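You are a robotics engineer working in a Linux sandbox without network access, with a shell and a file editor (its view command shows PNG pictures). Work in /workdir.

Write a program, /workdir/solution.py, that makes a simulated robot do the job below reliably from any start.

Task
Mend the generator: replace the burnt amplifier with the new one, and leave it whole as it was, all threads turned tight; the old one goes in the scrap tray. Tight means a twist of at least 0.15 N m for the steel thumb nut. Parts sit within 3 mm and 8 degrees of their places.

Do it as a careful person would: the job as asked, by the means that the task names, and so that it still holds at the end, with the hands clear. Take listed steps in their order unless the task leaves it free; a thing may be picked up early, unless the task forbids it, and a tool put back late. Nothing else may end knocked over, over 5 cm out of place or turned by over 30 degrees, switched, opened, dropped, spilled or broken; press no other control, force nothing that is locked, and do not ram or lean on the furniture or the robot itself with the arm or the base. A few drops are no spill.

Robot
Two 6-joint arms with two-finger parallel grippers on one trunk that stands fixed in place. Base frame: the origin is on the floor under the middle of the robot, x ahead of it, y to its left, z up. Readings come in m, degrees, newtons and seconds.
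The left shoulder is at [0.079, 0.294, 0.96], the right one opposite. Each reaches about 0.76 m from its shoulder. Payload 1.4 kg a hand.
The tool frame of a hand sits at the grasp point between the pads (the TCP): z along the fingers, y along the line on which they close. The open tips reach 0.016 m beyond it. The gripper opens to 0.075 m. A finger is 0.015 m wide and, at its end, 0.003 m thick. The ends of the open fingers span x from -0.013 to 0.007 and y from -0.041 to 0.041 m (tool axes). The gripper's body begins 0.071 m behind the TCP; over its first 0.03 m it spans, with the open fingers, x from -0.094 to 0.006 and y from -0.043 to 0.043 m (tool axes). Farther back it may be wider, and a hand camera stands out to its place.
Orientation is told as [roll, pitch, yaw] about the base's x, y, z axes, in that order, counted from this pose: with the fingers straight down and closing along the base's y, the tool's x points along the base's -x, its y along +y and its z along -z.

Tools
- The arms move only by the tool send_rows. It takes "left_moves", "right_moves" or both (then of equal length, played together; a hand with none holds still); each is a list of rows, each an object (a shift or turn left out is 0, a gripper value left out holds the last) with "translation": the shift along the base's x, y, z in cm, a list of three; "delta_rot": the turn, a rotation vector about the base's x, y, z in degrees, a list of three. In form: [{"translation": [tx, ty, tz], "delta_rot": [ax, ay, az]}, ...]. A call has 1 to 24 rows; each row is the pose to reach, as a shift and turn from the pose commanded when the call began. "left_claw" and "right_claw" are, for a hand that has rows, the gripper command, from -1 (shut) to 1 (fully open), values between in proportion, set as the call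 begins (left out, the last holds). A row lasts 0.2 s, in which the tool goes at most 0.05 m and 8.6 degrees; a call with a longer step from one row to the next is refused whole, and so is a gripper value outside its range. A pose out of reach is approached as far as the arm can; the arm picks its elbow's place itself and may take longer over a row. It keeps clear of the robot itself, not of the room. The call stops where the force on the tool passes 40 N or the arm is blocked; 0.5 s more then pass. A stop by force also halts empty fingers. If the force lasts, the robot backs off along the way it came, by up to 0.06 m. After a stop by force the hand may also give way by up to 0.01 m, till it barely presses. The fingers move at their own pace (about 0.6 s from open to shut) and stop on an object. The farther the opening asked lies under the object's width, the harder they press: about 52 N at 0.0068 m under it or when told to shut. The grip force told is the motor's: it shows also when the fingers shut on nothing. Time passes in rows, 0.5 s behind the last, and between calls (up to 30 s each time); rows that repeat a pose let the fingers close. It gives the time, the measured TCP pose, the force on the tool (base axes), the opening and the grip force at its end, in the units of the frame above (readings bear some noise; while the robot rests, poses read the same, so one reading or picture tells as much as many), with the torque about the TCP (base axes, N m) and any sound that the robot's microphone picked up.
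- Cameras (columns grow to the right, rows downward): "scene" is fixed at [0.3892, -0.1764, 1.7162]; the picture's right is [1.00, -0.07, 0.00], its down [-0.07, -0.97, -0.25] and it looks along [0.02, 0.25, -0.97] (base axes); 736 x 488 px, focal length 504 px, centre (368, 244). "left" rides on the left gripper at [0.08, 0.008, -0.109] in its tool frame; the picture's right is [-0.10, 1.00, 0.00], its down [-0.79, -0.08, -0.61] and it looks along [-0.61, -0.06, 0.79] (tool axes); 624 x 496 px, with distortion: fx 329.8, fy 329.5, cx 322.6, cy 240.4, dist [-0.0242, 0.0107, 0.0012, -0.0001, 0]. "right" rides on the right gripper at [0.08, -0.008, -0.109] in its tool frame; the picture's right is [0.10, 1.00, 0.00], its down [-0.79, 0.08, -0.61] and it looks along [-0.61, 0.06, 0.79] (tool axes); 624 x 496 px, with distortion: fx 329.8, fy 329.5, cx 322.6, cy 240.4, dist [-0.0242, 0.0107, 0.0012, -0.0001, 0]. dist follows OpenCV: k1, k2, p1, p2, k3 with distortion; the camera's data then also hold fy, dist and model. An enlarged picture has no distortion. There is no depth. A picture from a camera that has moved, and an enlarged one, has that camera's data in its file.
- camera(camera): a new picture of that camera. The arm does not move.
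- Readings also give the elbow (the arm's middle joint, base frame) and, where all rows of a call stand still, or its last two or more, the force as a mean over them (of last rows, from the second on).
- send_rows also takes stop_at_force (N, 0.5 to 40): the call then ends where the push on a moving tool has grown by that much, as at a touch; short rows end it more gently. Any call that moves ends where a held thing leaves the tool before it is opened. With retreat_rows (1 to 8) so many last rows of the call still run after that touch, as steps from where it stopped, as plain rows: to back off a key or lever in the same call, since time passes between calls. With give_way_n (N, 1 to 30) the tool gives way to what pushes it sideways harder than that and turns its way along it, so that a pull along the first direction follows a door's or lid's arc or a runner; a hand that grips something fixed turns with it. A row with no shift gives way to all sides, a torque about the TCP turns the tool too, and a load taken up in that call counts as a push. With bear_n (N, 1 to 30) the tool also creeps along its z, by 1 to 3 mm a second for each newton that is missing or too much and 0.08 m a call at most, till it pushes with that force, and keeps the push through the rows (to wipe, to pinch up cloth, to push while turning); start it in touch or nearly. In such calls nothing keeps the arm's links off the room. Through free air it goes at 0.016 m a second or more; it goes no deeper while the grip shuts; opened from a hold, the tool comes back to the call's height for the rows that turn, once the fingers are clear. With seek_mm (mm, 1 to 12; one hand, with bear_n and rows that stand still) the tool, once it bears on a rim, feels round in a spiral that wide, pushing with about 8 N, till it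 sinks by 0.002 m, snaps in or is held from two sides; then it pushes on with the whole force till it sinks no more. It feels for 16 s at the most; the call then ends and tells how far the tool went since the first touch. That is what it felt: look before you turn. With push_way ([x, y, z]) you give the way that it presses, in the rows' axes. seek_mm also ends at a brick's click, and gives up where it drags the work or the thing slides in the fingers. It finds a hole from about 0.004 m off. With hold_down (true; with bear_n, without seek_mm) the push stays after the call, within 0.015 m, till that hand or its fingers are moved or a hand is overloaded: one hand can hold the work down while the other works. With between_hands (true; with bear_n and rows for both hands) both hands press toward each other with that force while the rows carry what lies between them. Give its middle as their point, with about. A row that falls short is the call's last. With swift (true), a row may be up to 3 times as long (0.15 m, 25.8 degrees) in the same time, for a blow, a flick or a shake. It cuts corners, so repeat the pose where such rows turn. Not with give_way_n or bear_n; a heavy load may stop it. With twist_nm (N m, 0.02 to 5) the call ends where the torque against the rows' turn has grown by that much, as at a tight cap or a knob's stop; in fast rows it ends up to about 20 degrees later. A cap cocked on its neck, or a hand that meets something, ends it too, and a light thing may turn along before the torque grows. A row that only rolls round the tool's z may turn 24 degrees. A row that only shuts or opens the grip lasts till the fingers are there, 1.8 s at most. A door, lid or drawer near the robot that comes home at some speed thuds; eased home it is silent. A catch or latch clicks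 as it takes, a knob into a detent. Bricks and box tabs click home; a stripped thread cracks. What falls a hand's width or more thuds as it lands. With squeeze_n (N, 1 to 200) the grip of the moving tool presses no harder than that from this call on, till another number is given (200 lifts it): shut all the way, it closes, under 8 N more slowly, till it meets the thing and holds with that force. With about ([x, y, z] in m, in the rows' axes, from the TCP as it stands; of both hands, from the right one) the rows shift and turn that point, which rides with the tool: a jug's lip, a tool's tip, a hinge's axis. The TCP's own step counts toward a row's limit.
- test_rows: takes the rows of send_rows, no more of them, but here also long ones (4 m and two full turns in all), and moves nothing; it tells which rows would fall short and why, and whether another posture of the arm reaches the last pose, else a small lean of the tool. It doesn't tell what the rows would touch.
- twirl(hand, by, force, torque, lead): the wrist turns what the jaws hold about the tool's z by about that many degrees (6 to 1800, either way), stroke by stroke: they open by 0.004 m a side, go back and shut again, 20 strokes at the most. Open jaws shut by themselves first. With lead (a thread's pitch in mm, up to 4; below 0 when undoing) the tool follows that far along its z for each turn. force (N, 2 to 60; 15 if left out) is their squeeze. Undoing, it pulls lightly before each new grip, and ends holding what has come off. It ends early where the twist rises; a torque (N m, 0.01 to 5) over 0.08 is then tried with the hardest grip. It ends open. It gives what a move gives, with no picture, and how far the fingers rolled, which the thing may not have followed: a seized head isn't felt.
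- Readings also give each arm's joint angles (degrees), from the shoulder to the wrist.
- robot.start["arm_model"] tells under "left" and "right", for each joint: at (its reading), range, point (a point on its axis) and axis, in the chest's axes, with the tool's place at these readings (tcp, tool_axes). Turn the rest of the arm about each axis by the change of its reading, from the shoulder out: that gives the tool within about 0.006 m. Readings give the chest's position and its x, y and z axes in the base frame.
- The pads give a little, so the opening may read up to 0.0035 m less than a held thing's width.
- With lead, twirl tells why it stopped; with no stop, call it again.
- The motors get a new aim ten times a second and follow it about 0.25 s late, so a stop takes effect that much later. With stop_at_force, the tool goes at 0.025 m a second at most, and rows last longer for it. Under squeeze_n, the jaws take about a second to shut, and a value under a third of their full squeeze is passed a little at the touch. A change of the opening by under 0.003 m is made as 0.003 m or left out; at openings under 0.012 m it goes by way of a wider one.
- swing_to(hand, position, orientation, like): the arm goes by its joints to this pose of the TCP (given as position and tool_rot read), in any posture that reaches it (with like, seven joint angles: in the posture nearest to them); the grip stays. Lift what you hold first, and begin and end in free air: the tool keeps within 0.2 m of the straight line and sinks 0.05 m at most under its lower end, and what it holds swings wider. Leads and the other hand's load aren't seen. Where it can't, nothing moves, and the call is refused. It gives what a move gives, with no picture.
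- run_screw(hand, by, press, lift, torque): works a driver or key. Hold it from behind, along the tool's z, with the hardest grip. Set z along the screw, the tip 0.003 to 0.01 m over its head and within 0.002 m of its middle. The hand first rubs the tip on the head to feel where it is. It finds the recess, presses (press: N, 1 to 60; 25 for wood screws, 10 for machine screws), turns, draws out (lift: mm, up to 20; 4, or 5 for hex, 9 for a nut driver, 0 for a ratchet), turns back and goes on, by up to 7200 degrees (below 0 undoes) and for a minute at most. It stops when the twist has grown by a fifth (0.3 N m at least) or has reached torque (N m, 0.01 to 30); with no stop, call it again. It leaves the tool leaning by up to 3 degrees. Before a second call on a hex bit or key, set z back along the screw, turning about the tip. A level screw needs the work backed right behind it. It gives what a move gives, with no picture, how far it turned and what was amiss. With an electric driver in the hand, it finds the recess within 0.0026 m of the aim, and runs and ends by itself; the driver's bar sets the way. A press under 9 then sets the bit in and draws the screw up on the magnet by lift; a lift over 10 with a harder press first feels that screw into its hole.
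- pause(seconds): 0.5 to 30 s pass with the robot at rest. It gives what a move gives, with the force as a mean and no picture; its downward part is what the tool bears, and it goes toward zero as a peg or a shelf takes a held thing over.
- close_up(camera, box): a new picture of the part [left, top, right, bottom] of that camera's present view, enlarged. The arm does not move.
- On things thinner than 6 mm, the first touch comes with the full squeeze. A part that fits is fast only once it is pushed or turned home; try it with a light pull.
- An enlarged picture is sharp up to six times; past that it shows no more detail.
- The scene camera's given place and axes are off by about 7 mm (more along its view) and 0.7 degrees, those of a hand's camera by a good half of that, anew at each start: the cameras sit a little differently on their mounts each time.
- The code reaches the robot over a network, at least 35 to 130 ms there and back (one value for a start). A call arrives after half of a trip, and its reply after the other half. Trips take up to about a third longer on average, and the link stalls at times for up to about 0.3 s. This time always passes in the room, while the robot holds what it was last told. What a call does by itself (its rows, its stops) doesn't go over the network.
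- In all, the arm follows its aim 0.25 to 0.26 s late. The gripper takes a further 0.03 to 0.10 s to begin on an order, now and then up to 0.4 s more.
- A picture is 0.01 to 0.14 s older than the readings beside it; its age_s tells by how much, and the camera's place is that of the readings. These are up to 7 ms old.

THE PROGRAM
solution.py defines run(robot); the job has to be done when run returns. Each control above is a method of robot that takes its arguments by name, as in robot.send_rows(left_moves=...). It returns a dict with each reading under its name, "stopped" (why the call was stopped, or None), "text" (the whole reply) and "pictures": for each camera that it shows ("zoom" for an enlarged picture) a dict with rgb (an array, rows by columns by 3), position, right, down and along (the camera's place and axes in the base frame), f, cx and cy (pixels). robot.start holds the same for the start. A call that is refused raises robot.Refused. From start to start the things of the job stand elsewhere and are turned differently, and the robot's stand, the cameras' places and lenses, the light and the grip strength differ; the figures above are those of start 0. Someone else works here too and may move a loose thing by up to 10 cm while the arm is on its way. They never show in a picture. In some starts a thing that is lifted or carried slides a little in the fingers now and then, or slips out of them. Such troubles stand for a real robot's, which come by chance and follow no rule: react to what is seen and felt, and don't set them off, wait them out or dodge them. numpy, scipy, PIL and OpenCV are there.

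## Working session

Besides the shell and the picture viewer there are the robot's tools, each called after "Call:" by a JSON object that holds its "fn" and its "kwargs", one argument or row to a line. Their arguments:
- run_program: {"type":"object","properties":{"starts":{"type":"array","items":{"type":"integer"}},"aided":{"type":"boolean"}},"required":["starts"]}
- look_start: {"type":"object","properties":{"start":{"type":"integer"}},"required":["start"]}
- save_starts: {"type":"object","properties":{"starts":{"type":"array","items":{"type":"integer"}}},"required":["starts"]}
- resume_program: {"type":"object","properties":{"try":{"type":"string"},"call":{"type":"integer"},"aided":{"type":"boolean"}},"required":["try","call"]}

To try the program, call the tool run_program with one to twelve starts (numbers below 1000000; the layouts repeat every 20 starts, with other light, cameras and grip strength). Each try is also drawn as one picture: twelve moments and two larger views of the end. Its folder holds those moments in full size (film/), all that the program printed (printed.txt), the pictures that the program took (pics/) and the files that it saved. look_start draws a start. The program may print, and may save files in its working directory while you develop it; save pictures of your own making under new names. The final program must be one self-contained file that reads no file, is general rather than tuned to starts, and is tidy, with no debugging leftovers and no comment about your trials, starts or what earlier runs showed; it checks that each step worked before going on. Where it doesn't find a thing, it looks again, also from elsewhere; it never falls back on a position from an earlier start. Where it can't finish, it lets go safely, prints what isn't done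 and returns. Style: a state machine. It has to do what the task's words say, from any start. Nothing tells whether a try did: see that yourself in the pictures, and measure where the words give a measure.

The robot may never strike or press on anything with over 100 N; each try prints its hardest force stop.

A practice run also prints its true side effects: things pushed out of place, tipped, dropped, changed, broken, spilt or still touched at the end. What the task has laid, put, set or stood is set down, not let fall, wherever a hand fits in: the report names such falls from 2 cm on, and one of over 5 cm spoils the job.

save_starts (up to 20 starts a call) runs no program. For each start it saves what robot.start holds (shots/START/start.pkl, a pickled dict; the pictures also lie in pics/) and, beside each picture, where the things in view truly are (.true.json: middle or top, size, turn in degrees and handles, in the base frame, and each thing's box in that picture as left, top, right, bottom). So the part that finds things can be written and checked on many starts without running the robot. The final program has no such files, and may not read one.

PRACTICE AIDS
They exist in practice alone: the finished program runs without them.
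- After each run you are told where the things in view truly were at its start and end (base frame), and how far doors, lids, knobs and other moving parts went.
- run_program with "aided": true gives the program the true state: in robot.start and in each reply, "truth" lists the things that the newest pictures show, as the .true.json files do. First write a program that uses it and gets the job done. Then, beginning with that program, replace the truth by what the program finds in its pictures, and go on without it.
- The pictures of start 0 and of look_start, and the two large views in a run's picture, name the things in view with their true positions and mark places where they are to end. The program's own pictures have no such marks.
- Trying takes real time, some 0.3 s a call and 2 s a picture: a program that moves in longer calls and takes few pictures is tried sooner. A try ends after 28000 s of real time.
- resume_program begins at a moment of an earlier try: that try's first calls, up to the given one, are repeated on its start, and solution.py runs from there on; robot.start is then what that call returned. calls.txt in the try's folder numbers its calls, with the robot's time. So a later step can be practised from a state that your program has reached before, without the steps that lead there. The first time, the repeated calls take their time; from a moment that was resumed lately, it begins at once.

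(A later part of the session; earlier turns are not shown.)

```bash
cd /workdir && cat src/g_hands.py src/h_job.py
```

```text
# ------------------------------------------------------------------------------------ skills

class Hands:
    """What the arms do with things. Each skill checks its outcome and raises Trouble if it failed."""

    TIGHT = 0.27                # N m
    WEIGHT = 13.0               # N, of the generator
    MOST_STROKES = 24
    SQUEEZE = 28                # N: the pads slip on a nut before the whole generator turns
    TRIALS = [(0, 0), (0, 0), (1, 0), (-1, 0), (0, 1), (0, -1)]

    def __init__(self, bench):
        self.bench, self.planner = bench, Planner(bench)

    # ---- taking and laying

    def approach(self, arm, thing, grasp):
        """Brings the open fingers round a thing, looking once more on the way and at the end."""
        bench = self.bench

        def look():
            if thing.fitted or thing is bench.generator:
                bench.sight(arm)
            elif not bench.measure(partial(bench.view, arm), thing, thing.pose) and lean_of(grasp) < 12:
                raise Trouble(f"the {thing.name} has been moved")
            return bench.pose_of(thing) @ grasp

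        arm.travel(raised(bench.pose_of(thing) @ grasp, 24), True, thing.kind.opening)
        goal = look()
        if length((goal - arm.pose)[:2, 3]) > 3:
            arm.settle(raised(goal, 22), 2)
        arm.settle(goal, 1.5)
        goal = look()
        miss = length((goal - arm.pose)[:3, 3])
        if miss > 6:
            raise Trouble(f"the fingers did not get round the {thing.name}")
        if miss > 2:
            arm.settle(goal, 1.5)

    def shut_on(self, arm, thing, hold, squeeze=200):
        grip = invert(hold)
        grip[::2, 3] = (invert(arm.pose) @ self.bench.pose_of(thing))[::2, 3]
        arm.grip(0, squeeze)
        if abs(arm.opening - thing.kind.width) > 3:
            arm.grip(thing.kind.opening)
            raise Trouble(f"the fingers missed the {thing.name}")
        arm.held, thing.grip = thing, grip

    def let_go(self, arm):
        thing, arm.held = arm.held, None
        thing.grip = None
        arm.grip(thing.kind.opening)

    def check_hold(self, arm):
        if not arm.holding:
            raise Trouble(f"the {arm.held.name} slipped out of the fingers")

    def take(self, thing, onward=None):
        """Picks a thing up, or pulls it out of its seat; gives the arm that holds it."""
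        arm = self.planner.taking(thing, self.bench.arms, onward)[0]
        self.bench.employ(arm)
        if not thing.fitted:
            self.bench.inspect(arm, thing)
        _, hold, grasp = self.planner.taking(thing, [arm], onward)
        self.approach(arm, thing, grasp)
        self.shut_on(arm, thing, hold)
        if thing.fitted:
            self.pull_out(arm)
        return arm

    def pull_out(self, arm):
        thing, start = arm.held, arm.pose
        if thing.kind.push > 5:
            arm.ease(start, 5, -12)
        if arm.pose[2, 3] < start[2, 3] + thing.kind.entry + 5:
            arm.ease(raised(start, thing.kind.entry + 10), 3, -1)
        self.check_hold(arm)
        if arm.pose[2, 3] < start[2, 3] + thing.kind.entry:
            raise Trouble(f"the {thing.name} does not come off")
        thing.fitted, thing.rise = False, 0.0

    def lay(self, arm, place):
        """Sets the held thing down gently."""
        thing = arm.held
        arm.travel(raised(place, 14 + 14 * (thing is self.bench.burnt)) @ invert(thing.grip))
        self.check_hold(arm)
        self.bench.regard(arm)
        goal = place @ invert(thing.grip)
        arm.ease(goal, 4, 2)
        self.check_hold(arm)
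        if arm.pose[2, 3] > goal[2, 3] + 7:
            self.bench.bare &= ~self.bench.footprint(place, thing.kind.size)
            raise Trouble(f"something is in the way of the {thing.name}")
        thing.pose = on_mat(arm.pose @ thing.grip)
        self.let_go(arm)
        arm.go(raised(goal, 30), 15)

    def park(self, arm, onward=None):
        self.lay(arm, self.planner.parking(arm, arm.held, invert(arm.held.grip), onward))

    def fetch(self, thing, goals, seated):
        """Gets a thing into a hand that can set it at one of the goals, if need be by way of the
        mat; gives the arm and that goal."""
        planner, holds = self.planner, grasps(thing.kind, leaning=True)[0]
        onward = {arm: planner.setting(arm, thing, holds, goals, seated).min(1) for arm in self.bench.arms}
        best = min(onward, key=lambda arm: onward[arm].min() + 8 * (arm is not self.bench.working))
        if onward[best].min() >= planner.NEVER:
            raise Trouble(f"no hand reaches the place for the {thing.name}")
        for _ in range(3):
            arm = self.take(thing, onward)
            costs = planner.setting(arm, thing, invert(thing.grip)[None], goals, seated)[0]
            if costs.min() < onward[best].min() + planner.RELAY + 10:
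                return arm, goals[0][costs.argmin()]
            self.park(arm, (best, holds[onward[best].argmin()]))
        raise Trouble(f"the {thing.name} cannot be held as needed")

    # ---- fitting

    def insert(self, thing):
        """Fetches a part and slides it onto its studs or into its sockets; gives the arm, which still holds it."""
        bench, kind = self.bench, thing.kind
        arm, seat = self.fetch(thing, self.planner.seats(thing), seated=True)
        seat = invert(bench.generator.pose) @ seat
        lead = max(2, kind.entry / 4)

        def hand_at(height, offset=(0, 0)):
            return bench.generator.pose @ frame((*offset, height)) @ seat @ invert(thing.grip)

        def look():
            if thing is not bench.cover:
                bench.sight(arm)

        arm.travel(hand_at(kind.entry + 10), calm=True)
        for offset in self.TRIALS:
            self.check_hold(arm)
            look()
            bench.regard(arm)
            dip = arm.shoulder_stroke()
            for _ in range(3):
                start = frame(3 * dip[:3] / dip[2]) @ hand_at(kind.entry, kind.play * np.array(offset))
                arm.ease(start)
                look()
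                miss = (start - arm.pose)[:3, 3]
                if length(miss[:2]) < 0.7 * kind.play and abs(miss[2]) < 1.5:
                    break
            arm.send(moved(arm.command, np.outer((.5, 1, 1.5, 1.5, 2, 2.5, 2.5), dip)))
            arm.ease(hand_at(kind.entry - 2 * lead), 2, min(kind.push, 6))
            miss = (arm.pose - hand_at(0))[:3, 3]
            if miss[2] < kind.entry - lead and length(miss[:2]) < 3:
                arm.ease(hand_at(kind.rest), 4, kind.push)
                self.check_hold(arm)
                thing.fitted, thing.rise = True, kind.rest
                arm.ease(arm.pose, 8, 0)
                return arm
            arm.ease(hand_at(kind.entry + 8), 4, -1)
        raise Trouble(f"the {thing.name} does not go in")

    def leave(self, arm):
        """Lets go of a part in the generator and sees that it is at home."""
        thing = arm.held
        self.let_go(arm)
        arm.go(raised(arm.pose, 30), 15)
        self.bench.sight(arm)
        offset = self.bench.offset_of(arm, thing)
        if offset is None or length(offset[:3]) > 2:
            raise Trouble(f"the {thing.name} is not at home")

    def fit_part(self, thing):
        self.leave(self.insert(thing))

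    # ---- the nuts

    def over(self, nut, yaw):
        return hand_down(carry(self.bench.pose_of(nut), [NUT.hold])[0] + UP, yaw)

    def regrip(self, arm, nut, yaw, squeeze):
        """Opens, turns the hand back to the start of a stroke, and shuts on the nut again."""
        arm.held = nut.grip = None
        start = self.over(nut, yaw)
        by = (arm.posture(start)[0][5] - arm.joints[5]) * np.sign(arm.axes[5, 2])
        rows = list(arm.aim(arm.rolling(self.over(nut, yaw - by), by, 22)))
        arm.send([arm.command] * 3 + rows + arm.ending(rows[-1], True), NUT.opening, swift=True, squeeze_n=200)
        self.bench.sight(arm)
        if length((self.over(nut, yaw) - arm.pose)[:3, 3]) > 2.2:
            arm.settle(self.over(nut, yaw), 1.8)
        self.shut_on(arm, nut, hand_down(NUT.hold), squeeze)

    def stroke(self, arm, nut, by, step, force, **stop):
        """Turns a nut by the wrist, bearing on it with a force; tells whether the twist ended that."""
        wrist = arm.joints[5]
        poses = arm.rolling(self.over(nut, yaw_of(arm.pose)), by, step, by / 360 * THREAD_PITCH)
        stopped = arm.send(list(arm.aim(poses[[*range(len(poses)), -1]], force)), swift=True, **stop)
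        self.check_hold(arm)
        turned = np.sign(by) * abs(arm.joints[5] - wrist)
        nut.rise = float(np.clip(nut.rise + turned / 360 * THREAD_PITCH, 0, THREAD_LENGTH))
        return stopped

    def come_to(self, nut, side):
        """Takes hold of a nut at one end of the wrist's sweep; gives the arm and both ends."""
        bench = self.bench
        arm = bench.nearest_arm(bench.generator.pose)
        bench.employ(arm)
        ends = self.planner.stroke_range(arm, self.over(nut, 0)[:3, 3])
        self.approach(arm, nut, invert(bench.pose_of(nut)) @ self.over(nut, ends[side]))
        self.shut_on(arm, nut, hand_down(NUT.hold), self.SQUEEZE)
        return arm, *ends

    def unscrew(self, nut):
        """Turns a nut off its stud, pulling lightly so that it comes free at the end of the thread."""
        arm, low, high = self.come_to(nut, 0)
        for _ in range(self.MOST_STROKES):
            height = arm.pose[2, 3]
            if nut.rise < THREAD_LENGTH - 1.5:
                self.stroke(arm, nut, high - low, 22, 0)
            elif self.stroke(arm, nut, high - low, 18, -4, twist_nm=0.15) or nut.rise == THREAD_LENGTH:
                arm.ease(self.over(nut, yaw_of(arm.pose)), 3, -4)
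            if arm.pose[2, 3] > height + 4:
                self.pull_out(arm)
                arm.grip(0)
                return arm
            self.regrip(arm, nut, low, self.SQUEEZE)
        raise Trouble(f"the {nut.name} does not come off")

    def screw_down(self, nut):
        """Turns a nut that sits on its stud until it is tight."""
        arm, low, high = self.come_to(nut, 1)
        for _ in range(self.MOST_STROKES):
            if nut.rise > 1.5:
                self.stroke(arm, nut, low - high, 22, 4 * (nut.rise > THREAD_LENGTH - 1))
            elif self.stroke(arm, nut, low - high, 18, 1, twist_nm=0.1):
                nut.rise = 0.0
                self.regrip(arm, nut, (low + high) / 2 + 45, 200)
                if self.stroke(arm, nut, -90, 3, 1, twist_nm=self.TIGHT) and self.resists(arm, nut):
                    return self.leave(arm)
            self.regrip(arm, nut, high, self.SQUEEZE)
        raise Trouble(f"the {nut.name} does not get tight")

    def resists(self, arm, nut):
        """Whether a nut stands a twist well above the least that counts as tight."""
        return self.stroke(arm, nut, -12, 2, 1, twist_nm=0.75 * self.TIGHT)

    # ---- the generator as a whole

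    def shift_generator(self, goal, within):
        """Skims the closed generator over the mat by its speaker."""
        bench, generator = self.bench, self.bench.generator
        for _ in range(4):
            miss = gap(goal, generator.pose)
            if length(miss[:2]) < within and abs(miss[5]) < within:
                return
            arm, hold, grasp = self.planner.taking(generator, [bench.nearest_arm(generator.pose)])
            bench.employ(arm)
            self.approach(arm, generator, grasp)
            self.shut_on(arm, generator, hold)
            arm.ease(raised(arm.pose, 8), 4, -self.WEIGHT)
            end = goal @ invert(generator.grip)
            end = frame(arm.ease(raised(end, 8), 6, -self.WEIGHT) * (1, 1, 0)) @ end
            arm.ease(raised(end, -4), 3, -self.WEIGHT)
            arm.ease(arm.pose, 4, 0)
            generator.pose = on_mat(arm.pose @ generator.grip)
            self.let_go(arm)
            arm.go(raised(arm.pose, 40), 15)
            bench.sight(arm, disturbed=True)
        raise Trouble("the generator does not get to its place")


# --------------------------------------------------------------------------------------- job

class State(Enum):
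    SURVEY = "find the things"
    DRAW_NEAR = "bring the generator within reach"
    PULL_KNOBS = "pull off the knobs"
    UNDO_NUTS = "undo the nuts"
    LIFT_COVER = "lift off the cover"
    SCRAP_AMPLIFIER = "lay the burnt amplifier in the scrap tray"
    FIT_AMPLIFIER = "plug in the new amplifier"
    FIT_COVER = "put the cover on"
    TIGHTEN_NUTS = "turn the nuts on tight"
    FIT_KNOBS = "push the knobs on"
    PUT_BACK = "put the generator back in its place"
    DONE = "done"


class Job:
    """The state machine. The method of each state does what is left of its step and gives the next state."""

    ATTEMPTS = 6

    def __init__(self, robot):
        self.robot = robot
        self.bench = Bench(robot)
        self.hands = Hands(self.bench)
        self.state = State.SURVEY
        self.failures = Counter()
        self.finished = set()           # nuts and knobs that are back for good
        self.home = None                # where the generator stood before it was drawn near

    def run(self):
        while self.state is not State.DONE:
            try:
                self.recover()
                self.state = getattr(self, self.state.name.lower())()
            except (Trouble, self.robot.Refused) as trouble:
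                print(f"Trouble in '{self.state.value}': {trouble}.")
                self.failures[self.state] += 1
                if self.failures[self.state] >= self.ATTEMPTS:
                    break
        for arm in self.bench.arms:
            self.bench.rest(arm)

    def recover(self):
        """Empties the hands, so that every state begins alike."""
        for arm in self.bench.arms:
            thing = arm.held
            if thing is None:
                continue
            if arm.holding and not thing.fitted and thing is not self.bench.generator:
                self.hands.park(arm)
            else:
                thing.pose = on_mat(arm.pose @ thing.grip)
                self.hands.let_go(arm)

    def survey(self):
        bench = self.bench
        if bench.generator.pose is None:
            bench.find(bench.generator)
        bench.generator.pose = on_mat(bench.generator.pose)
        arm = bench.nearest_arm(bench.generator.pose)
        bench.employ(arm)
        for pose in bench.lookouts(arm)[4::-1]:
            arm.travel(pose)
            picture = bench.view(arm)
            for thing in bench.standing():
                picture.hide(carry(thing.pose, box_corners(thing.kind.size)))
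            bench.chart(picture)
            for thing in (bench.tray, bench.new):
                if thing.pose is None:
                    bench.detect(partial(bench.view, arm), picture, thing, level(bench.MIDDLE), 400, 2)
        for thing in (bench.tray, bench.new):
            if thing.pose is None:
                bench.find(thing)
        return State.DRAW_NEAR

    def draw_near(self):
        generator = self.bench.generator
        goal = self.hands.planner.workplace(self.bench.nearest_arm(generator.pose))
        if goal is not generator.pose:
            self.home = generator.pose if self.home is None else self.home
            self.hands.shift_generator(goal, 10)
        return State.PULL_KNOBS

    def pull_knobs(self):
        for knob in self.bench.knobs:
            if knob.fitted:
                self.hands.park(self.hands.take(knob))
        return State.UNDO_NUTS

    def undo_nuts(self):
        for nut in self.bench.nuts:
            if nut.fitted:
                self.hands.park(self.hands.unscrew(nut))
        return State.LIFT_COVER

    def lift_cover(self):
        if self.bench.cover.fitted:
            self.hands.park(self.hands.take(self.bench.cover))
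        return State.SCRAP_AMPLIFIER

    def scrap_amplifier(self):
        bench, hands = self.bench, self.hands
        arm = bench.nearest_arm(bench.tray.pose)
        bench.employ(arm)
        bench.inspect(arm, bench.tray)
        hands.lay(*hands.fetch(bench.burnt, hands.planner.tray_places(), seated=False))
        return State.FIT_AMPLIFIER

    def fit_amplifier(self):
        self.hands.fit_part(self.bench.new)
        return State.FIT_COVER

    def fit_cover(self):
        self.hands.fit_part(self.bench.cover)
        return State.TIGHTEN_NUTS

    def tighten_nuts(self):
        for nut in self.bench.nuts:
            if not nut.fitted:
                self.hands.fit_part(nut)
            if nut not in self.finished:
                self.hands.screw_down(nut)
                self.finished.add(nut)
        return State.FIT_KNOBS

    def fit_knobs(self):
        for knob in self.bench.knobs:
            if knob not in self.finished:
                self.hands.fit_part(knob)
                self.finished.add(knob)
        return State.PUT_BACK

    def put_back(self):
        if self.home is not None:
            self.hands.shift_generator(self.home, 4)
        return State.DONE


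def run(robot):
    Job(robot).run()
```

```bash
cd /workdir && cat dev/hook.py dev/y1.py dev/env.py dev/sv.py dev/mk.sh dev/sub.py dev/lay.py dev/t_plan.py; ls runs | tail -12
```

```text
# ===================== development harness (not part of the solution) =====================
import pickle, os, sys, time, traceback, glob, io
np.set_printoptions(precision=1,suppress=True,linewidth=220)
ROBOT=None; DEPTH=[0]; DETAIL=set(); STOP_AT=None; PICS=[]; KEEP_PICS=True
def log(*a):
    with open('log.txt','a') as f: print(f'#{ROBOT.n:<4d}{ROBOT.t:5.0f}s'+' '*DEPTH[0] if ROBOT else '',*a,file=f)
class Proxy:
    def __init__(s,robot,n=0):
        s._r=robot; s.start=robot.start; s.Refused=robot.Refused; s.n=n; s.t=0; s.truth={}; s.last=None
    def __getattr__(s,k):
        if k.startswith('_'): raise AttributeError(k)
        f=getattr(s._r,k)
        def g(**kw):
            r=f(**kw); s.n+=1; s.t=r.get('time',s.t); s.last=r
            if r.get('truth'):
                s.truth={}
                for t in r['truth']:
                    if 'centre' in t: s.truth.setdefault(t['name'],[]).append(t)
            if k=='send_rows':
                x=[l for l in r['text'].split('\n') if not l.startswith(('left','right','time','chest','stops so far')) and l.strip()]
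                if x: log('!!',' | '.join(x)[:200])
            return r
        return g
def six(T,ref=np.eye(4)): return gap(invert(ref)@T,np.eye(4))
def G(): return JOB.bench.generator.pose if JOB.bench.generator.pose is not None else np.eye(4)
def where(arm):
    T=invert(G())@arm.pose; t=arm.held
    s=f"hand{T[:3,3]} y{yaw_of(T):.0f} l{lean_of(T):.0f} F{arm.force} Mz{arm.torque[2]:.2f} op{arm.opening:.1f}"
    if t is not None and getattr(t,'seat',None) is not None:
        g=six(arm.pose@t.grip,JOB.bench.seat_of(t))
        if length(g[:3])<45:
            P=invert(JOB.bench.seat_of(t))@arm.pose@t.grip; s+=f' part{g[:3]} tilt{P[:2,2]*57.3} y{yaw_of(P):.1f}'
    return s
def tru(name,ref=None):
    ref=G() if ref is None else ref
    return [(np.round(carry(invert(ref),[np.array(t['centre'])*1000-MAT_LEVEL*UP])[0]).astype(int).tolist(),round(t['yaw']-float(yaw_of(ref))),t['tilt']) for t in ROBOT.truth.get(name,[])]
def brief(x):
    if isinstance(x,Arm): return x.side[0].upper()
    if isinstance(x,(Thing,Generator)): return x.name
    if isinstance(x,np.ndarray) and x.shape==(4,4): T=invert(G())@x; return f'G{T[:3,3].round().astype(int)}y{yaw_of(T):.0f}l{lean_of(T):.0f}'
    if isinstance(x,np.ndarray) and x.size<=6: return str(x)
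    if isinstance(x,tuple): return '('+','.join(brief(v) for v in x)+')'
    if isinstance(x,(bool,np.bool_,int,str,State,type(None))): return str(x)
    if isinstance(x,float): return f'{x:.1f}'
    return '.'
def wrap(cls,name,before=False,after=None):
    f=getattr(cls,name)
    def g(self,*a,**k):
        if before: log(name,*[brief(x) for x in a])
        DEPTH[0]+=before; t0=time.process_time()
        try: r=f(self,*a,**k)
        finally: DEPTH[0]-=before
        if after:
            s=after(self,r,*a,**k)
            if s: log(name+':',s)
        return r
    setattr(cls,name,g)
for n in ('take','insert','unscrew','screw_down','shift_generator','lay','pull_out','fit_part'): wrap(Hands,n,True)
for n in ('find','inspect'): wrap(Bench,n,True)
wrap(Hands,'shut_on',after=lambda s,r,arm,*a,**k:None if any(f.name=='regrip' for f in traceback.extract_stack()) else where(arm))
wrap(Planner,'taking',after=lambda s,r,t,*a:f'{r[0].side} yaw{yaw_of(r[2]):.0f} lean{lean_of(r[2]):.0f}')
wrap(Bench,'measure',after=lambda s,r,look,t,guess,*a:f'{t.name} {r} m={LAST[0].matched:.2f} s={LAST[0].seen:.2f} G{six(LAST[0].pose,G())} d{(LAST[0].pose-guess)[:3,3]}')
wrap(Bench,'regard',after=lambda s,r,arm:f'{r} m={LAST[0].matched:.2f} s={LAST[0].seen:.2f} grip{arm.held.grip[:3,3]} tilt{arm.held.grip[:2,2]*57.3} moved{gap(LAST[0].pose,LAST[1])}')
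TRUE={'cover':'generator cover','knob':'ribbed knob','nut':'steel thumb nut','amplifier':'amplifier'}
def rel(t):
    c=ROBOT.truth.get('generator case')
    return tru(TRUE[t.name.split()[-1]],level(np.array(c[0]['centre'])*1000*(1,1,0),c[0]['yaw'])) if c else ''
wrap(Bench,'offset_of',after=lambda s,r,arm,t:f'{t.name} {r} m={LAST[0].matched:.2f} s={LAST[0].seen:.2f} true {rel(t)}')
wrap(Hands,'stroke',after=lambda s,r,arm,nut,by,*a,**k:f'{by:.0f} {r} rise{nut.rise:.1f} '+where(arm).split(' part')[0] if k or 'strokes' in DETAIL else None)
wrap(Arm,'send',after=lambda s,r,*a,**k:where(s) if any(f.name in DETAIL for f in traceback.extract_stack()) and not any(f.name in('take','lay') and f.name not in DETAIL for f in traceback.extract_stack()) else None)
LAST=[None,None]
_match=Bench.match
def match(self,picture,kind,guess,doubt):
    f=_match(self,picture,kind,guess,doubt); LAST[:]=f,guess
    if KEEP_PICS: keep_pic('match',picture,kind,guess,f)
    return f
Bench.match=match
def keep_pic(tag,picture,kind=None,guess=None,found=None):
    name=next((k for k,v in globals().items() if v is kind and k.isupper()),None)
    d=dict(picture.__dict__); d['image']=np.clip(d['image'].round(),0,255).astype(np.uint8)
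    os.makedirs('seen',exist_ok=True); pickle.dump((tag,d,name,guess,found and found.pose,G()),open(f'seen/{ROBOT.n:04d}_{tag}.pkl','wb'))
_chart=Bench.chart
def chart(self,picture): keep_pic('chart',picture); _chart(self,picture)
Bench.chart=chart
_learn=Arm.learn
def learn(self,seen):
    g=gap(seen,self.pose); _learn(self,seen)
    if self.looks<=3 or length(g[:3])>2.5 or length(g[3:])>1 or any(f.name in DETAIL for f in traceback.extract_stack()) and not any(f.name=='take' for f in traceback.extract_stack()): log(f'sight {self.side[0]} surprise',g,where(self) if self.held else '')
Arm.learn=learn
class Out(pickle.Pickler):
    def persistent_id(s,o):
        if isinstance(o,Proxy): return 'ROBOT'
        if isinstance(o,State): return 'State.'+o.name
        if isinstance(o,(type,Kind)):
            return next((k for k,v in globals().items() if v is o and (isinstance(o,Kind) or o in (Job,Bench,Hands,Planner,Arm,Thing,Generator,Picture))),None)
class In(pickle.Unpickler):
    def persistent_load(s,k): return eval(k)
def checkpoint(tag):
    b=JOB.bench; saved=[(p,p.image,p.hidden) for p in [b.overview]+[a.whole_view for a in b.arms] if p is not None]
    for p,_,_ in saved: p.image=p.hidden=None
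    with open(f'ck_{ROBOT.n}.pkl','wb') as f: Out(f).dump((ROBOT.n,JOB))
    for p,i,h in saved: p.image,p.hidden=i,h
    log('=====',tag)
class Halt(Exception): pass
_recover=Job.recover
def recover(self):
    checkpoint(self.state.name)
    if self.state.name==STOP_AT: raise Halt()
    _recover(self)
Job.recover=recover
for n in ('unscrew','screw_down','fit_part'):
    def mk(n,f):
        def g(self,t):
            if not os.path.exists(f'ck_{ROBOT.n}.pkl'): checkpoint(n+' '+t.name)
            return f(self,t)
        return g
    setattr(Hands,n,mk(n,getattr(Hands,n)))
_print=print
def print(*a,**k):
    if 'file' not in k: log('PRINT',*a)
    _print(*a,**k)
RESUME=None
def begin(robot):
    global ROBOT,JOB
    ROBOT=Proxy(robot)
    if RESUME: ROBOT.n,JOB=In(open('/workdir/runs/'+RESUME,'rb')).load()
    else: JOB=Job(ROBOT)
    return JOB
def run(robot):
    try: begin(robot).run(); checkpoint('END')
    except Halt: pass
    except Exception: log(traceback.format_exc())
DETAIL={'insert','pull_out'}
Job.ATTEMPTS=3
import glob
for f in sorted(glob.glob('/workdir/src/[a-z]_*.py')): exec(compile(open(f).read(),f,'exec'))
import pickle,os,sys,time
np.set_printoptions(precision=1,suppress=True,linewidth=220)
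def pic_of(d):
    p=Picture.__new__(Picture); p.__dict__.update(d); p.image=p.image.astype(np.float32); return p
def seen(run,n):
    tag,d,name,guess,found,G=pickle.load(open(glob.glob(f'/workdir/runs/{run}/seen/{n:04d}_*.pkl')[0],'rb')); return pic_of(d),globals().get(name),guess,found,G
class In(pickle.Unpickler):
    def persistent_load(s,k): return None if k=='ROBOT' else eval(k)
def ck(run,n=None):
    n=n if n is not None else max(int(f.split('_')[-1][:-4]) for f in glob.glob(f'/workdir/runs/{run}/ck_*.pkl'))
    return In(open(f'/workdir/runs/{run}/ck_{n}.pkl','rb')).load()[1]
def drawfit(p,outline,pose,sc=1,text=''):
    im=np.clip((p.image[...,::-1]/255)**.7*255,0,255).astype(np.uint8).copy(); im[p.hidden>0]//=2
    im=cv2.resize(im,None,fx=sc,fy=sc)
    if outline is not None:
      e=outline(carry(invert(pose),p.pose[None,:3,3])[0]); g=max(1,.25*p.focal[0]/length(p.pose[:3,3]-pose[:3,3]))
      m,a,f=trace_edges(p,pose,e,2*g); px=p.pixels(carry(pose,e[:,:3])); r=((px-m)*a).sum(1)
      for u,ok,rr in zip(px,f,r):
        if abs(u).max()<3000: cv2.circle(im,tuple(np.round(((u+.5)*sc-.5)*16).astype(int)),24,(0,255,0) if ok and abs(rr)<g else (0,0,255),-1,cv2.LINE_AA,4)
    cv2.putText(im,text,(4,20),0,.7,(0,255,255),2,cv2.LINE_AA)
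    return im
def sheet(ims,cols,name='/workdir/view/m.png',sc=1):
    h=max(i.shape[0] for i in ims);w=max(i.shape[1] for i in ims)
    ims=[np.pad(i,((0,h-i.shape[0]),(0,w-i.shape[1]),(0,0))) for i in ims]; ims+=[ims[0]*0]*(-len(ims)%cols)
    cv2.imwrite(name,cv2.resize(np.vstack([np.hstack(ims[i:i+cols]) for i in range(0,len(ims),cols)]),None,fx=sc,fy=sc,interpolation=cv2.INTER_AREA))
def rectified(p,ref,z,half=30,s=8):
    g=(np.arange(int(2*half*s))+.5)/s-half
    P=np.stack(np.broadcast_arrays(g[None,:],-g[:,None],float(z)),-1)
    im=np.clip((p.colours(p.pixels(carry(ref,P)))[...,::-1]/255)**.6*255,0,255).astype(np.uint8).copy()
    for k in range(-int(half//5)*5,int(half)+1,5):
        q=int((k+half)*s); im[q-1:q,::6]=(0,255,255); im[::6,q-1:q]=(0,255,255)
    return im
def drawmap(b,text=''):
    im=np.repeat((60+120*b.bare)[...,None],3,2).astype(np.uint8)
    for t in b.standing(): im[b.footprint(t.pose,t.kind.size)]=(0,0,255) if t is b.new else (0,160,255) if t is b.tray else (200,160,0)
    im=cv2.resize(im[::-1],None,fx=1.6,fy=1.6,interpolation=cv2.INTER_NEAREST); cv2.putText(im,text,(4,20),0,.7,(0,255,255),2); return im
exec(open('/workdir/dev/env.py').read())
# sv.py RUN n n n ... : the fits of these calls
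run=sys.argv[1]; ims=[]
for n in sys.argv[2:]:
    if '/' in n: run,n=n.split('/')
    p,k,g,f,G=seen(run,int(n)); ims.append(drawfit(p,k and k.outline,f,text=n))
c=min(len(ims),4 if len(ims)>6 else 3); sheet(ims,c,sc=min(1,1500/c/624))
#!/bin/sh
cd /workdir; cat src/[a-z]_*.py > solution.py; if [ -n "$1" ]; then cat dev/hook.py "$@" >> solution.py; fi; python3 -m py_compile solution.py
def sub(p,*pairs):
    s=open(p).read()
    for a,b in pairs:
        assert s.count(a)==1,(p,a,s.count(a))
        s=s.replace(a,b)
    open(p,'w').write(s)
def between(p,a,b,new):
    s=open(p).read(); i=s.index(a); j=s.index(b,i) if b else len(s)
    open(p,'w').write(s[:i]+new+s[j:])
import json,numpy as np
for s in range(20):
    T=json.load(open(f'shots/{s}/pics/000_scene.true.json'))['things']
    d={}
    for t in T:
        if 'centre' in t: d.setdefault(t['name'],t)
    b=d['repair work board']; c=np.array(b['centre'][:2])*1000-20*np.array([.707,.707])
    o=f'{s:2d} case {c.round()}'
    for n in('amplifier','scrap tray'):
        if n in d:
            p=np.array(d[n]['centre'][:2])*1000; q=p-c
            o+=f" | {n[:5]} {p.round()} G({(q[0]-q[1])*.707:4.0f},{(q[0]+q[1])*.707:4.0f}) yaw {d[n]['yaw']:5.0f} dL {np.hypot(*(p-(60,300))):.0f} dR {np.hypot(*(p-(60,-300))):.0f}"
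        else: o+=f' | {n} ?'
    print(o)
exec(open('/workdir/dev/env.py').read())
import json
class R: pass
for s in map(int,sys.argv[1:]):
    r=R(); r.start=pickle.load(open(f'shots/{s}/start.pkl','rb')); b=Bench(r); P=Planner(b)
    d={}
    for t in json.load(open(f'shots/{s}/pics/000_scene.true.json'))['things']:
        if 'centre' in t: d.setdefault(t['name'],level((t['centre'][0]*1000,t['centre'][1]*1000,0),t['yaw']))
    M=d['repair work board']; G=b.generator.pose=M@frame((0,-20,0)); b.bare=b.footprint(M,(680,320))
    b.new.pose=d['amplifier']; b.tray.pose=d.get('scrap tray',G@level((255,40,0)))
    f=lambda T:(lambda T:f'G{T[:2,3].round().astype(int)}y{yaw_of(T):.0f}l{lean_of(T):.0f}')(invert(G)@T)
    arm=b.working=b.nearest_arm(G); t0=time.time(); W=P.workplace(arm); b.generator.pose=W
    o=[s,'work',f(W),[np.diff(P.stroke_range(arm,carry(b.seat_of(n),[NUT.hold])[0]))[0].item().__round__() for n in b.nuts]]
    for t in [*b.knobs,*b.nuts,b.cover]:
        a,h,g=P.taking(t,b.arms); t.fitted=False; t.pose=P.parking(a,t,h); o+=[a.side[0],f(t.pose)]
    print(*o,f'{time.time()-t0:.0f}s'); o=[]
    for t,goals,seated in ((b.burnt,P.tray_places(),False),(b.new,P.seats(b.new),True)):
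        holds=grasps(t.kind,True)[0]; on={a:P.setting(a,t,holds,goals,seated).min(1) for a in b.arms}
        best=min(on,key=lambda a:on[a].min()+8*(a is not b.working)); o+=['\n    ',t.name,[round(on[a].min()) for a in b.arms]]
        for k in range(3):
            a,h,g=P.taking(t,b.arms,on); b.working=a; o+=['| take',a.side[0],f'l{lean_of(g):.0f}']; t.fitted=False; t.pose=None
            c=P.setting(a,t,h[None],goals,seated)[0]
            if c.min()<on[best].min()+P.RELAY+10: t.pose=goals[0][c.argmin()]; o+=['set',f(t.pose),'hand',f(t.pose@h),round(c.min())]; break
            t.pose=P.parking(a,t,h,(best,holds[on[best].argmin()])); o+=['park',f(t.pose)]
    print(*o,f'{time.time()-t0:.0f}s')
020_start6
021_start6
022_start6
023_start6
024_start6
025_start6
026_start20
026_start22
026_start26
026_start28
026_start33
026_start37
```

```bash
cd /workdir && grep -n "" runs/026_start22/log.txt | cut -c1-200 | tail -75
```

```text
1:#0       0s ===== SURVEY
2:#0       0s find generator
3:#2       0s  measure: generator True m=0.90 s=1.00 G[ 0.   0.   0.   0.5 -0.2 -0. ] d[-1.4  1.8 -2.5]
4:#5       7s sight l surprise [ 3.6  6.9  0.3  0.6 -2.2  0.1] 
5:#7      10s sight l surprise [-0.7 -1.1  0.4  0.1 -0.2 -0.4] 
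6:#9      14s sight l surprise [-0.7  0.2 -0.4  0.3 -0.   0.4] 
7:#12     19s measure: scrap tray True m=0.98 s=0.67 G[151.8  63.5  -0.1   0.1   0.   64.5] d[ 6.3  4.7 -0.1]
8:#13     19s measure: new amplifier True m=0.91 s=1.00 G[206.8 -72.2  -0.1   0.1   0.2  56.9] d[-0.3 -0.1 -0.1]
9:#21     33s ===== DRAW_NEAR
10:#21     33s ===== PULL_KNOBS
11:#21     33s take pitch knob
12:#21     33s  taking: left yaw45 lean0
13:#21     33s  taking: left yaw45 lean0
14:#26     43s  shut_on: hand[-30.4 -28.2  59. ] y45 l0 F[-0.6 -0.2 -0.8] Mz0.00 op20.8 part[-0.2  0.1  0. ] tilt[0.1 0.1] y-0.1
15:#26     43s  pull_out L
16:#27     46s   !! heard: pop
17:#27     46s lay L G[-127   -2    0]y-30l0
18:#29     50s  regard: True m=1.00 s=1.00 grip[-0.8  0.2 18.8] tilt[0.5 0.1] moved[ 0.5  0.   0.1 -0.3 -0.3  0. ]
19:#32     56s take volume knob
20:#32     56s  taking: left yaw-15 lean0
21:#32     56s  taking: left yaw-15 lean0
22:#37     65s  shut_on: hand[ 29.1 -28.1  58.8] y-15 l0 F[-1.5  1.9 -0.6] Mz-0.02 op20.5 part[-0.7 -0.2 -0.2] tilt[0.3 0. ] y-0.0
23:#37     65s  pull_out L
24:#38     69s   !! heard: pop
25:#38     69s lay L G[  9 -92   0]y-0l0
26:#40     72s  regard: True m=1.00 s=0.96 grip[-0.6 -0.2 19.1] tilt[ 0.3 -0. ] moved[-0.  -0.4 -0.1 -0.2 -0.2 -0. ]
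27:#43     78s ===== UNDO_NUTS
28:#43     78s unscrew left nut
29:#49     90s  shut_on: hand[-58.4  27.6  58. ] y-104 l0 F[-2.   0.2  0.4] Mz0.01 op23.6 part[-0.3  0.2 -0.2] tilt[ 0.2 -0. ] y-104.0
30:#82    179s  stroke: 238 False rise4.4 hand[-59.2  25.9  62.6] y133 l1 F[ 0.1  0.2 -0.5] Mz-0.03 op23.6
31:#86    191s  stroke: 238 False rise4.9 hand[-52.5  28.1  68.7] y133 l1 F[ 0.8 -0.3  0.3] Mz-0.03 op23.6
32:#86    191s  pull_out L
33:#87    195s   send: hand[-52.9  27.6  90.7] y133 l1 F[-0.2  0.4 -0.4] Mz0.02 op23.6 part[ 5.4 -0.3 32.9] tilt[-1.4  0.2] y133.2
34:#88    196s lay L G[-127  -70    0]y-30l0
35:#91    204s  regard: True m=0.71 s=0.73 grip[-0.4 -0.1 18.7] tilt[ 0.2 -0.3] moved[-0.1 -0.1  0.1 -0.1 -0.3  0. ]
36:#92    205s PRINT Trouble in 'undo the nuts': something is in the way of the left nut.
37:#92    205s ===== UNDO_NUTS
38:#92    205s lay L G[ -3 100   0]y30l0
39:#94    210s  regard: True m=0.72 s=0.76 grip[-0.7 -0.1 18.8] tilt[ 0.2 -0.3] moved[ 0.3 -0.  -0.1  0.1 -0.   0. ]
40:#95    213s PRINT Trouble in 'undo the nuts': something is in the way of the left nut.
41:#95    213s ===== UNDO_NUTS
42:#95    213s lay L G[ 54 111   0]y30l0
43:#97    217s  regard: True m=0.74 s=0.74 grip[-0.6  0.  19. ] tilt[ 0.4 -0.4] moved[-0.1  0.1 -0.2 -0.  -0.2  0. ]
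44:#98    220s PRINT Trouble in 'undo the nuts': something is in the way of the left nut.
45:#99    225s ===== END
```

```bash
cd /workdir && cut -c1-200 runs/026_start26/log.txt | tail -48; echo; cut -c1-200 runs/026_start33/log.txt | tail -40
```

```text
#223   500s  measure: scrap tray False m=0.19 s=0.73 G[ 397.1   64.4    1.7    0.1    0.2 -168.6] d[-5.4  2.   1.7]
#224   500s  measure: scrap tray False m=0.33 s=1.00 G[402.8 -78.9  -1.5  -0.1   0.1  92.7] d[ -5.1 -15.9  -1.5]
#224   500s  find scrap tray
#226   500s   measure: scrap tray False m=0.77 s=1.00 G[325.7 -35.   -7.9  -0.7  -1.3 130. ] d[-5.3  0.2 -7.9]
#227   500s   measure: scrap tray False m=0.22 s=1.00 G[  0.1 224.8   1.   -0.1   0.  107.4] d[ 1.2 13.8  1. ]
#228   500s   measure: scrap tray False m=0.35 s=1.00 G[-87.5 232.2   0.   -0.2  -0.2 179. ] d[18.6  0.2  0. ]
#229   500s   measure: scrap tray False m=0.69 s=1.00 G[335.7 -47.   -7.   -0.8  -1.3 130. ] d[ 1.2 29.2 -7. ]
#233   512s   measure: scrap tray False m=0.48 s=0.78 G[-136.4 -175.2   -1.3    0.1   -0.   179.9] d[-22.1  14.3  -1.3]
#234   512s   measure: scrap tray False m=0.60 s=0.83 G[ -29.1 -180.4   -2.1    0.1   -0.2  -90.1] d[-14.7   0.3  -2.1]
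#235   512s   measure: scrap tray False m=0.29 s=0.97 G[-156.7 -174.9    0.1    0.    -0.   179.9] d[-3.2  1.6  0.1]
#236   512s   measure: scrap tray False m=0.11 s=0.49 G[ 224.1  189.     0.     0.    -0.  -147.8] d[ 7.1 -9.2  0. ]
#239   516s   measure: scrap tray True m=0.94 s=0.79 G[328.2 -31.1  -2.    0.    0.  131.2] d[-0.2 11.2 -2. ]
#239   516s PRINT Trouble in 'lay the burnt amplifier in the scrap tray': the scrap tray was not where it had been.
#239   516s ===== SCRAP_AMPLIFIER
#240   519s inspect R scrap tray
#243   523s  measure: scrap tray False m=0.54 s=0.88 G[ 274.3  -62.8    0.8   -0.    -0.3 -139.8] d[13.9  6.   0.8]
#244   523s  measure: scrap tray False m=0.15 s=1.00 G[309.4 -34.4   0.6   0.   -0.   38.4] d[-6.1  5.2  0.6]
#245   523s  measure: scrap tray False m=0.64 s=0.50 G[389.9 -61.   -1.7  -0.1   0.1  93.5] d[ -4.1 -17.9  -1.7]
#246   523s  measure: scrap tray False m=0.09 s=0.97 G[ 298.3  -84.3   -0.2    0.    -0.  -109.4] d[ 3.4 19.6 -0.2]
#249   528s  measure: scrap tray False m=0.41 s=0.87 G[276.6 -79.    0.4  -0.    0.  128.2] d[10.2 12.5  0.4]
#250   528s  measure: scrap tray False m=0.26 s=0.73 G[394.8  67.2  -0.6  -0.1   0.1 -85. ] d[-10.2   0.7  -0.6]
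#251   528s  measure: scrap tray False m=0.20 s=0.77 G[445.3  28.9  -0.7  -0.4   0.  177.6] d[ -8.2 -16.6  -0.7]
#252   528s  measure: scrap tray False m=0.33 s=1.00 G[403.6 -75.9  -1.8  -0.1   0.1  92.9] d[ -3.7 -18.2  -1.8]
#252   528s  find scrap tray
#254   528s   measure: scrap tray False m=0.77 s=1.00 G[325.7 -35.   -7.8  -0.7  -1.3 130. ] d[-3.   2.1 -7.8]
#255   528s   measure: scrap tray False m=0.22 s=1.00 G[  -2.7  217.     0.     0.4   -0.3 -162.1] d[-8.6 13.4  0. ]
#256   528s   measure: scrap tray False m=0.35 s=1.00 G[-87.  231.9   0.7  -0.1  -0.1 179. ] d[17.2 -1.1  0.7]
#257   528s   measure: scrap tray False m=0.44 s=1.00 G[-107.8 -181.7    0.3    0.1   -0.   -90.9] d[-1.3 -7.7  0.3]
#261   540s   measure: scrap tray False m=0.32 s=0.87 G[ -98.9 -186.8   -0.    -0.    -0.   134.9] d[ -3.1 -12.4  -0. ]
#262   540s   measure: scrap tray False m=0.52 s=0.83 G[ -29.5 -180.7   -2.6   -0.1   -0.    89.9] d[-11.2   1.9  -2.6]
#263   540s   measure: scrap tray False m=0.37 s=0.96 G[-139.3 -174.9    2.3   -0.     0.   180. ] d[  4.3 -12.2   2.3]
#264   540s   measure: scrap tray False m=0.18 s=0.44 G[224.2 181.8   0.2  -0.    0.  -49.9] d[  2.8 -13.2   0.2]
#267   544s   measure: scrap tray True m=0.87 s=0.77 G[333.3 -32.7  -4.3   0.7  -0.9 132.2] d[-10.   19.2  -4.3]
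#267   544s PRINT Trouble in 'lay the burnt amplifier in the scrap tray': the scrap tray was not where it had been.
#267   544s ===== SCRAP_AMPLIFIER
#268   547s inspect R scrap tray
#271   551s  measure: scrap tray False m=0.55 s=0.83 G[ 274.2  -63.1    1.2   -0.1   -0.2 -139.4] d[15.9  1.8  1.2]
#272   551s  measure: scrap tray False m=0.14 s=1.00 G[ 310.3  -34.3   -0.1    0.    -0.  -142.5] d[-7.6 14.5 -0.1]
#273   551s  measure: scrap tray False m=0.07 s=0.91 G[303.4 -92.1   0.5   0.    0.  163.6] d[-2.   1.2  0.5]
#274   551s  measure: scrap tray False m=0.55 s=0.51 G[ 394.   -56.9   -0.3   -0.    -0.2 -176.6] d[  3.2 -18.7  -0.3]
#277   555s  measure: scrap tray False m=0.41 s=0.87 G[ 286.4  -85.9    0.8   -0.    -0.1 -138.7] d[9.6 1.9 0.8]
#278   555s  measure: scrap tray False m=0.17 s=0.77 G[458.3  36.7  -0.8  -0.    0.   90.3] d[  3.8 -12.6  -0.8]
#279   555s  measure: scrap tray False m=0.22 s=0.69 G[393.6  59.3   0.9   0.   -0.  -82.9] d[-13.4   3.1   0.9]
#280   555s  measure: scrap tray False m=0.28 s=0.91 G[ 259.8 -117.1    0.2   -0.     0.    37.3] d[13.6 -8.5  0.2]
#280   555s  find scrap tray
#282   555s   measure: scrap tray True m=1.00 s=1.00 G[328.1 -38.5  -3.1  -1.5  -2.  129.9] d[-2.2  4.1 -3.1]
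#282   555s PRINT Trouble in 'lay the burnt amplifier in the scrap tray': the scrap tray was not where it had been.
#283   562s ===== END

#39     66s  pull_out L
#40     70s   !! heard: pop
#40     70s lay L G[ 69 -99   0]y30l0
#41     74s  !! stopped in row 11 (left hand): the held thing left the tool; the commanded pose is now the measured one
#41     74s PRINT Trouble in 'pull off the knobs': the left arm stopped: stopped in row 11 (left hand): the held thing left the tool; the commanded pose is now the measured one.
#41     74s ===== PULL_KNOBS
#42     75s ===== UNDO_NUTS
#42     75s unscrew left nut
#48     88s  shut_on: hand[-57.5  26.3  59.3] y-90 l0 F[ 1.5 -0.6 -0.7] Mz-0.01 op24.0 part[ 0.5 -1.   0.4] tilt[0.  0.3] y-90.3
#83    182s  stroke: 234 False rise4.4 hand[-56.9  26.2  63.9] y143 l1 F[ 2.4 -1.  -2.1] Mz0.01 op23.7
#87    193s  stroke: 234 False rise4.9 hand[-50.4  31.2  68.7] y143 l2 F[ 2.8 -1.  -0.9] Mz-0.01 op23.7
#87    193s  pull_out L
#88    197s   send: hand[-49.6  32.1  92.1] y143 l2 F[ 1.  -0.1 -0.1] Mz0.00 op23.7 part[ 8.9  4.3 34.1] tilt[-1.8 -0.3] y143.1
#89    198s lay L G[  1 105   0]y30l0
#91    204s  regard: True m=0.71 s=0.73 grip[-0.2  0.2 19.2] tilt[0.2 0.1] moved[ 0.2  0.2 -0.2 -0.2 -0.2 -0. ]
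#94    210s ===== unscrew right nut
#94    210s unscrew right nut
#102   228s  shut_on: hand[58.5 26.1 59. ] y-97 l0 F[ 0.9 -0.3  1. ] Mz0.00 op23.7 part[ 0.5 -1.4  1.1] tilt[0.2 0.2] y-96.9
#139   327s  stroke: 232 False rise4.4 hand[59.2 27.  64.9] y135 l0 F[ 3.  -0.2 -1.6] Mz-0.06 op23.7
#144   342s  stroke: 232 False rise4.9 hand[67.5 28.9 72.5] y135 l2 F[ 3.5 -1.   0.1] Mz-0.03 op23.7
#144   342s  pull_out L
#145   345s   send: hand[68.4 28.1 95.3] y135 l2 F[-2.4  0.8 -0.6] Mz-0.04 op23.7 part[11.1  0.2 37.2] tilt[-2.4  0. ] y135.1
#146   346s lay L G[-146  -87    0]y0l0
#149   353s  regard: True m=0.72 s=0.74 grip[-0.7 -0.  18.9] tilt[0.2 0.3] moved[ 0.4 -0.4  0.2 -0.4  0.  -0. ]
#152   359s ===== LIFT_COVER
#152   359s take cover
#152   359s  taking: left yaw15 lean0
#152   359s  taking: left yaw15 lean0
#154   364s  sight l surprise [ 1.   0.8  0.2 -0.2 -0.4  1. ] 
#157   369s  shut_on: hand[ 0.1 12.8 59.2] y15 l0 F[ 0.  -0.8 -0.4] Mz0.04 op47.1 part[ 0.2 -0.4  0.3] tilt[-0.3  0.2] y-0.0
#157   369s  pull_out L
#158   374s lay L G[-146   71    0]y60l0
#160   378s  regard: True m=0.92 s=0.68 grip[  3.9 -11.7  22.8] tilt[-0.  -0.5] moved[-0.8  0.5  0.2  0.4  0.3  0.7]
#163   384s ===== SCRAP_AMPLIFIER
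#166   391s PRINT Trouble in 'lay the burnt amplifier in the scrap tray': the generator is not in view.
#166   391s ===== SCRAP_AMPLIFIER
#168   393s PRINT Trouble in 'lay the burnt amplifier in the scrap tray': the generator is not in view.
#168   393s ===== SCRAP_AMPLIFIER
#170   395s PRINT Trouble in 'lay the burnt amplifier in the scrap tray': the generator is not in view.
#171   400s ===== END
```

View /workdir/runs/026_start22/film.png

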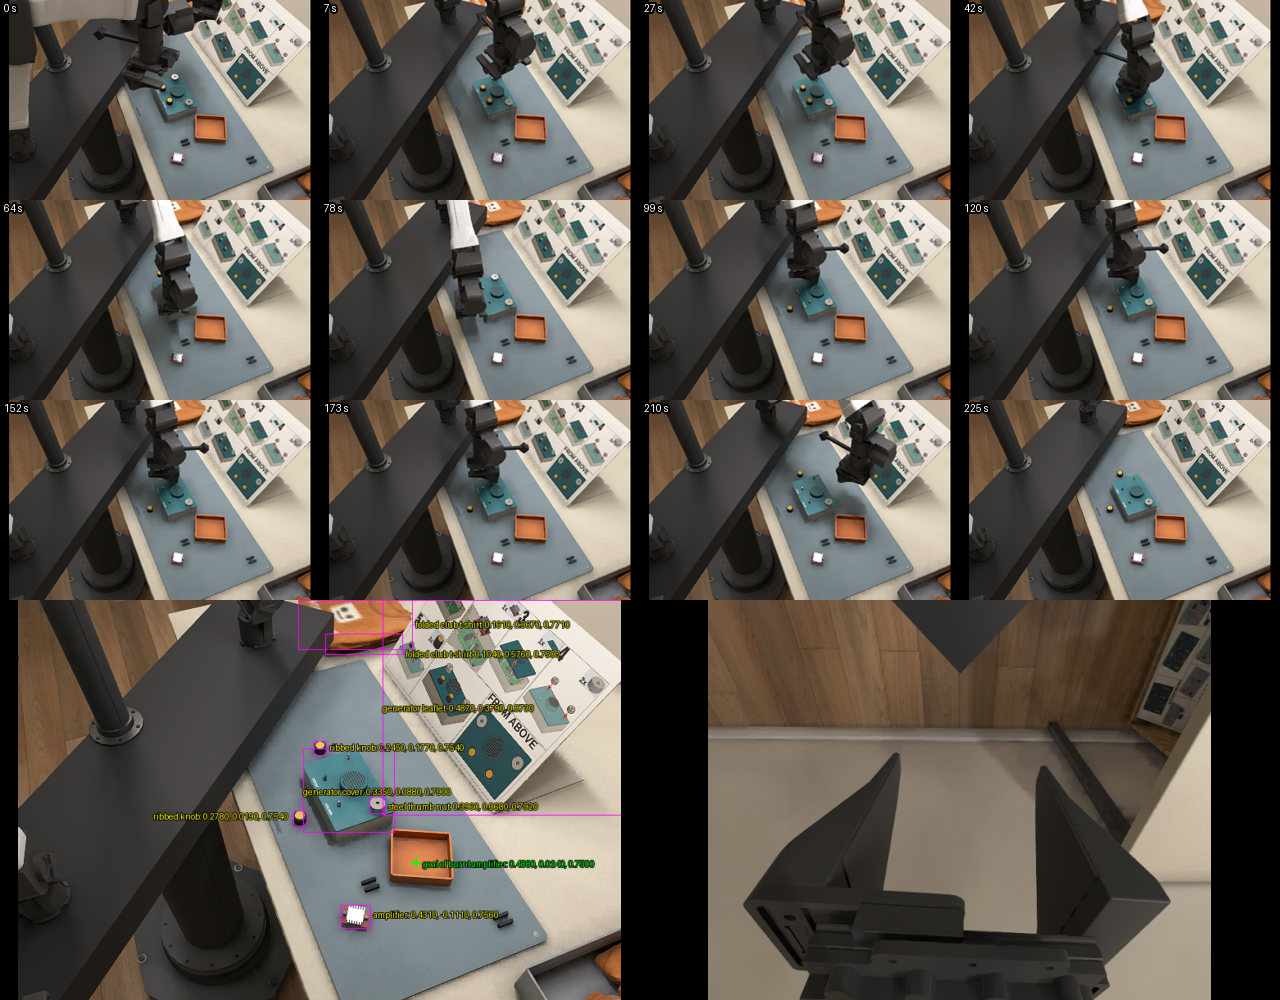

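```bash
cd /workdir && sed -n 84,102p runs/026_start22/calls.txt | cut -c1-260; ls runs/026_start22 runs/026_start22/film
```

```text
84 185.1 s camera
85 186.8 s send_rows
86 190.8 s send_rows
87 194.7 s send_rows
88 196.0 s send_rows
89 202.3 s send_rows
90 203.6 s send_rows
91 203.7 s close_up
92 204.8 s send_rows
93 209.8 s send_rows
94 209.9 s close_up
95 213.2 s send_rows
96 216.7 s send_rows
97 216.8 s close_up
98 220.1 s send_rows
99 224.9 s send_rows
runs/026_start22:
calls.txt
ck_0.pkl
ck_21.pkl
ck_43.pkl
ck_92.pkl
ck_95.pkl
ck_99.pkl
film
film.png
log.txt
pics
printed.txt
seen
solution.py

runs/026_start22/film:
00_0s.png
01_7s.png
02_27s.png
03_42s.png
04_64s.png
05_78s.png
06_99s.png
07_120s.png
08_152s.png
09_173s.png
10_210s.png
11_225s.png
```

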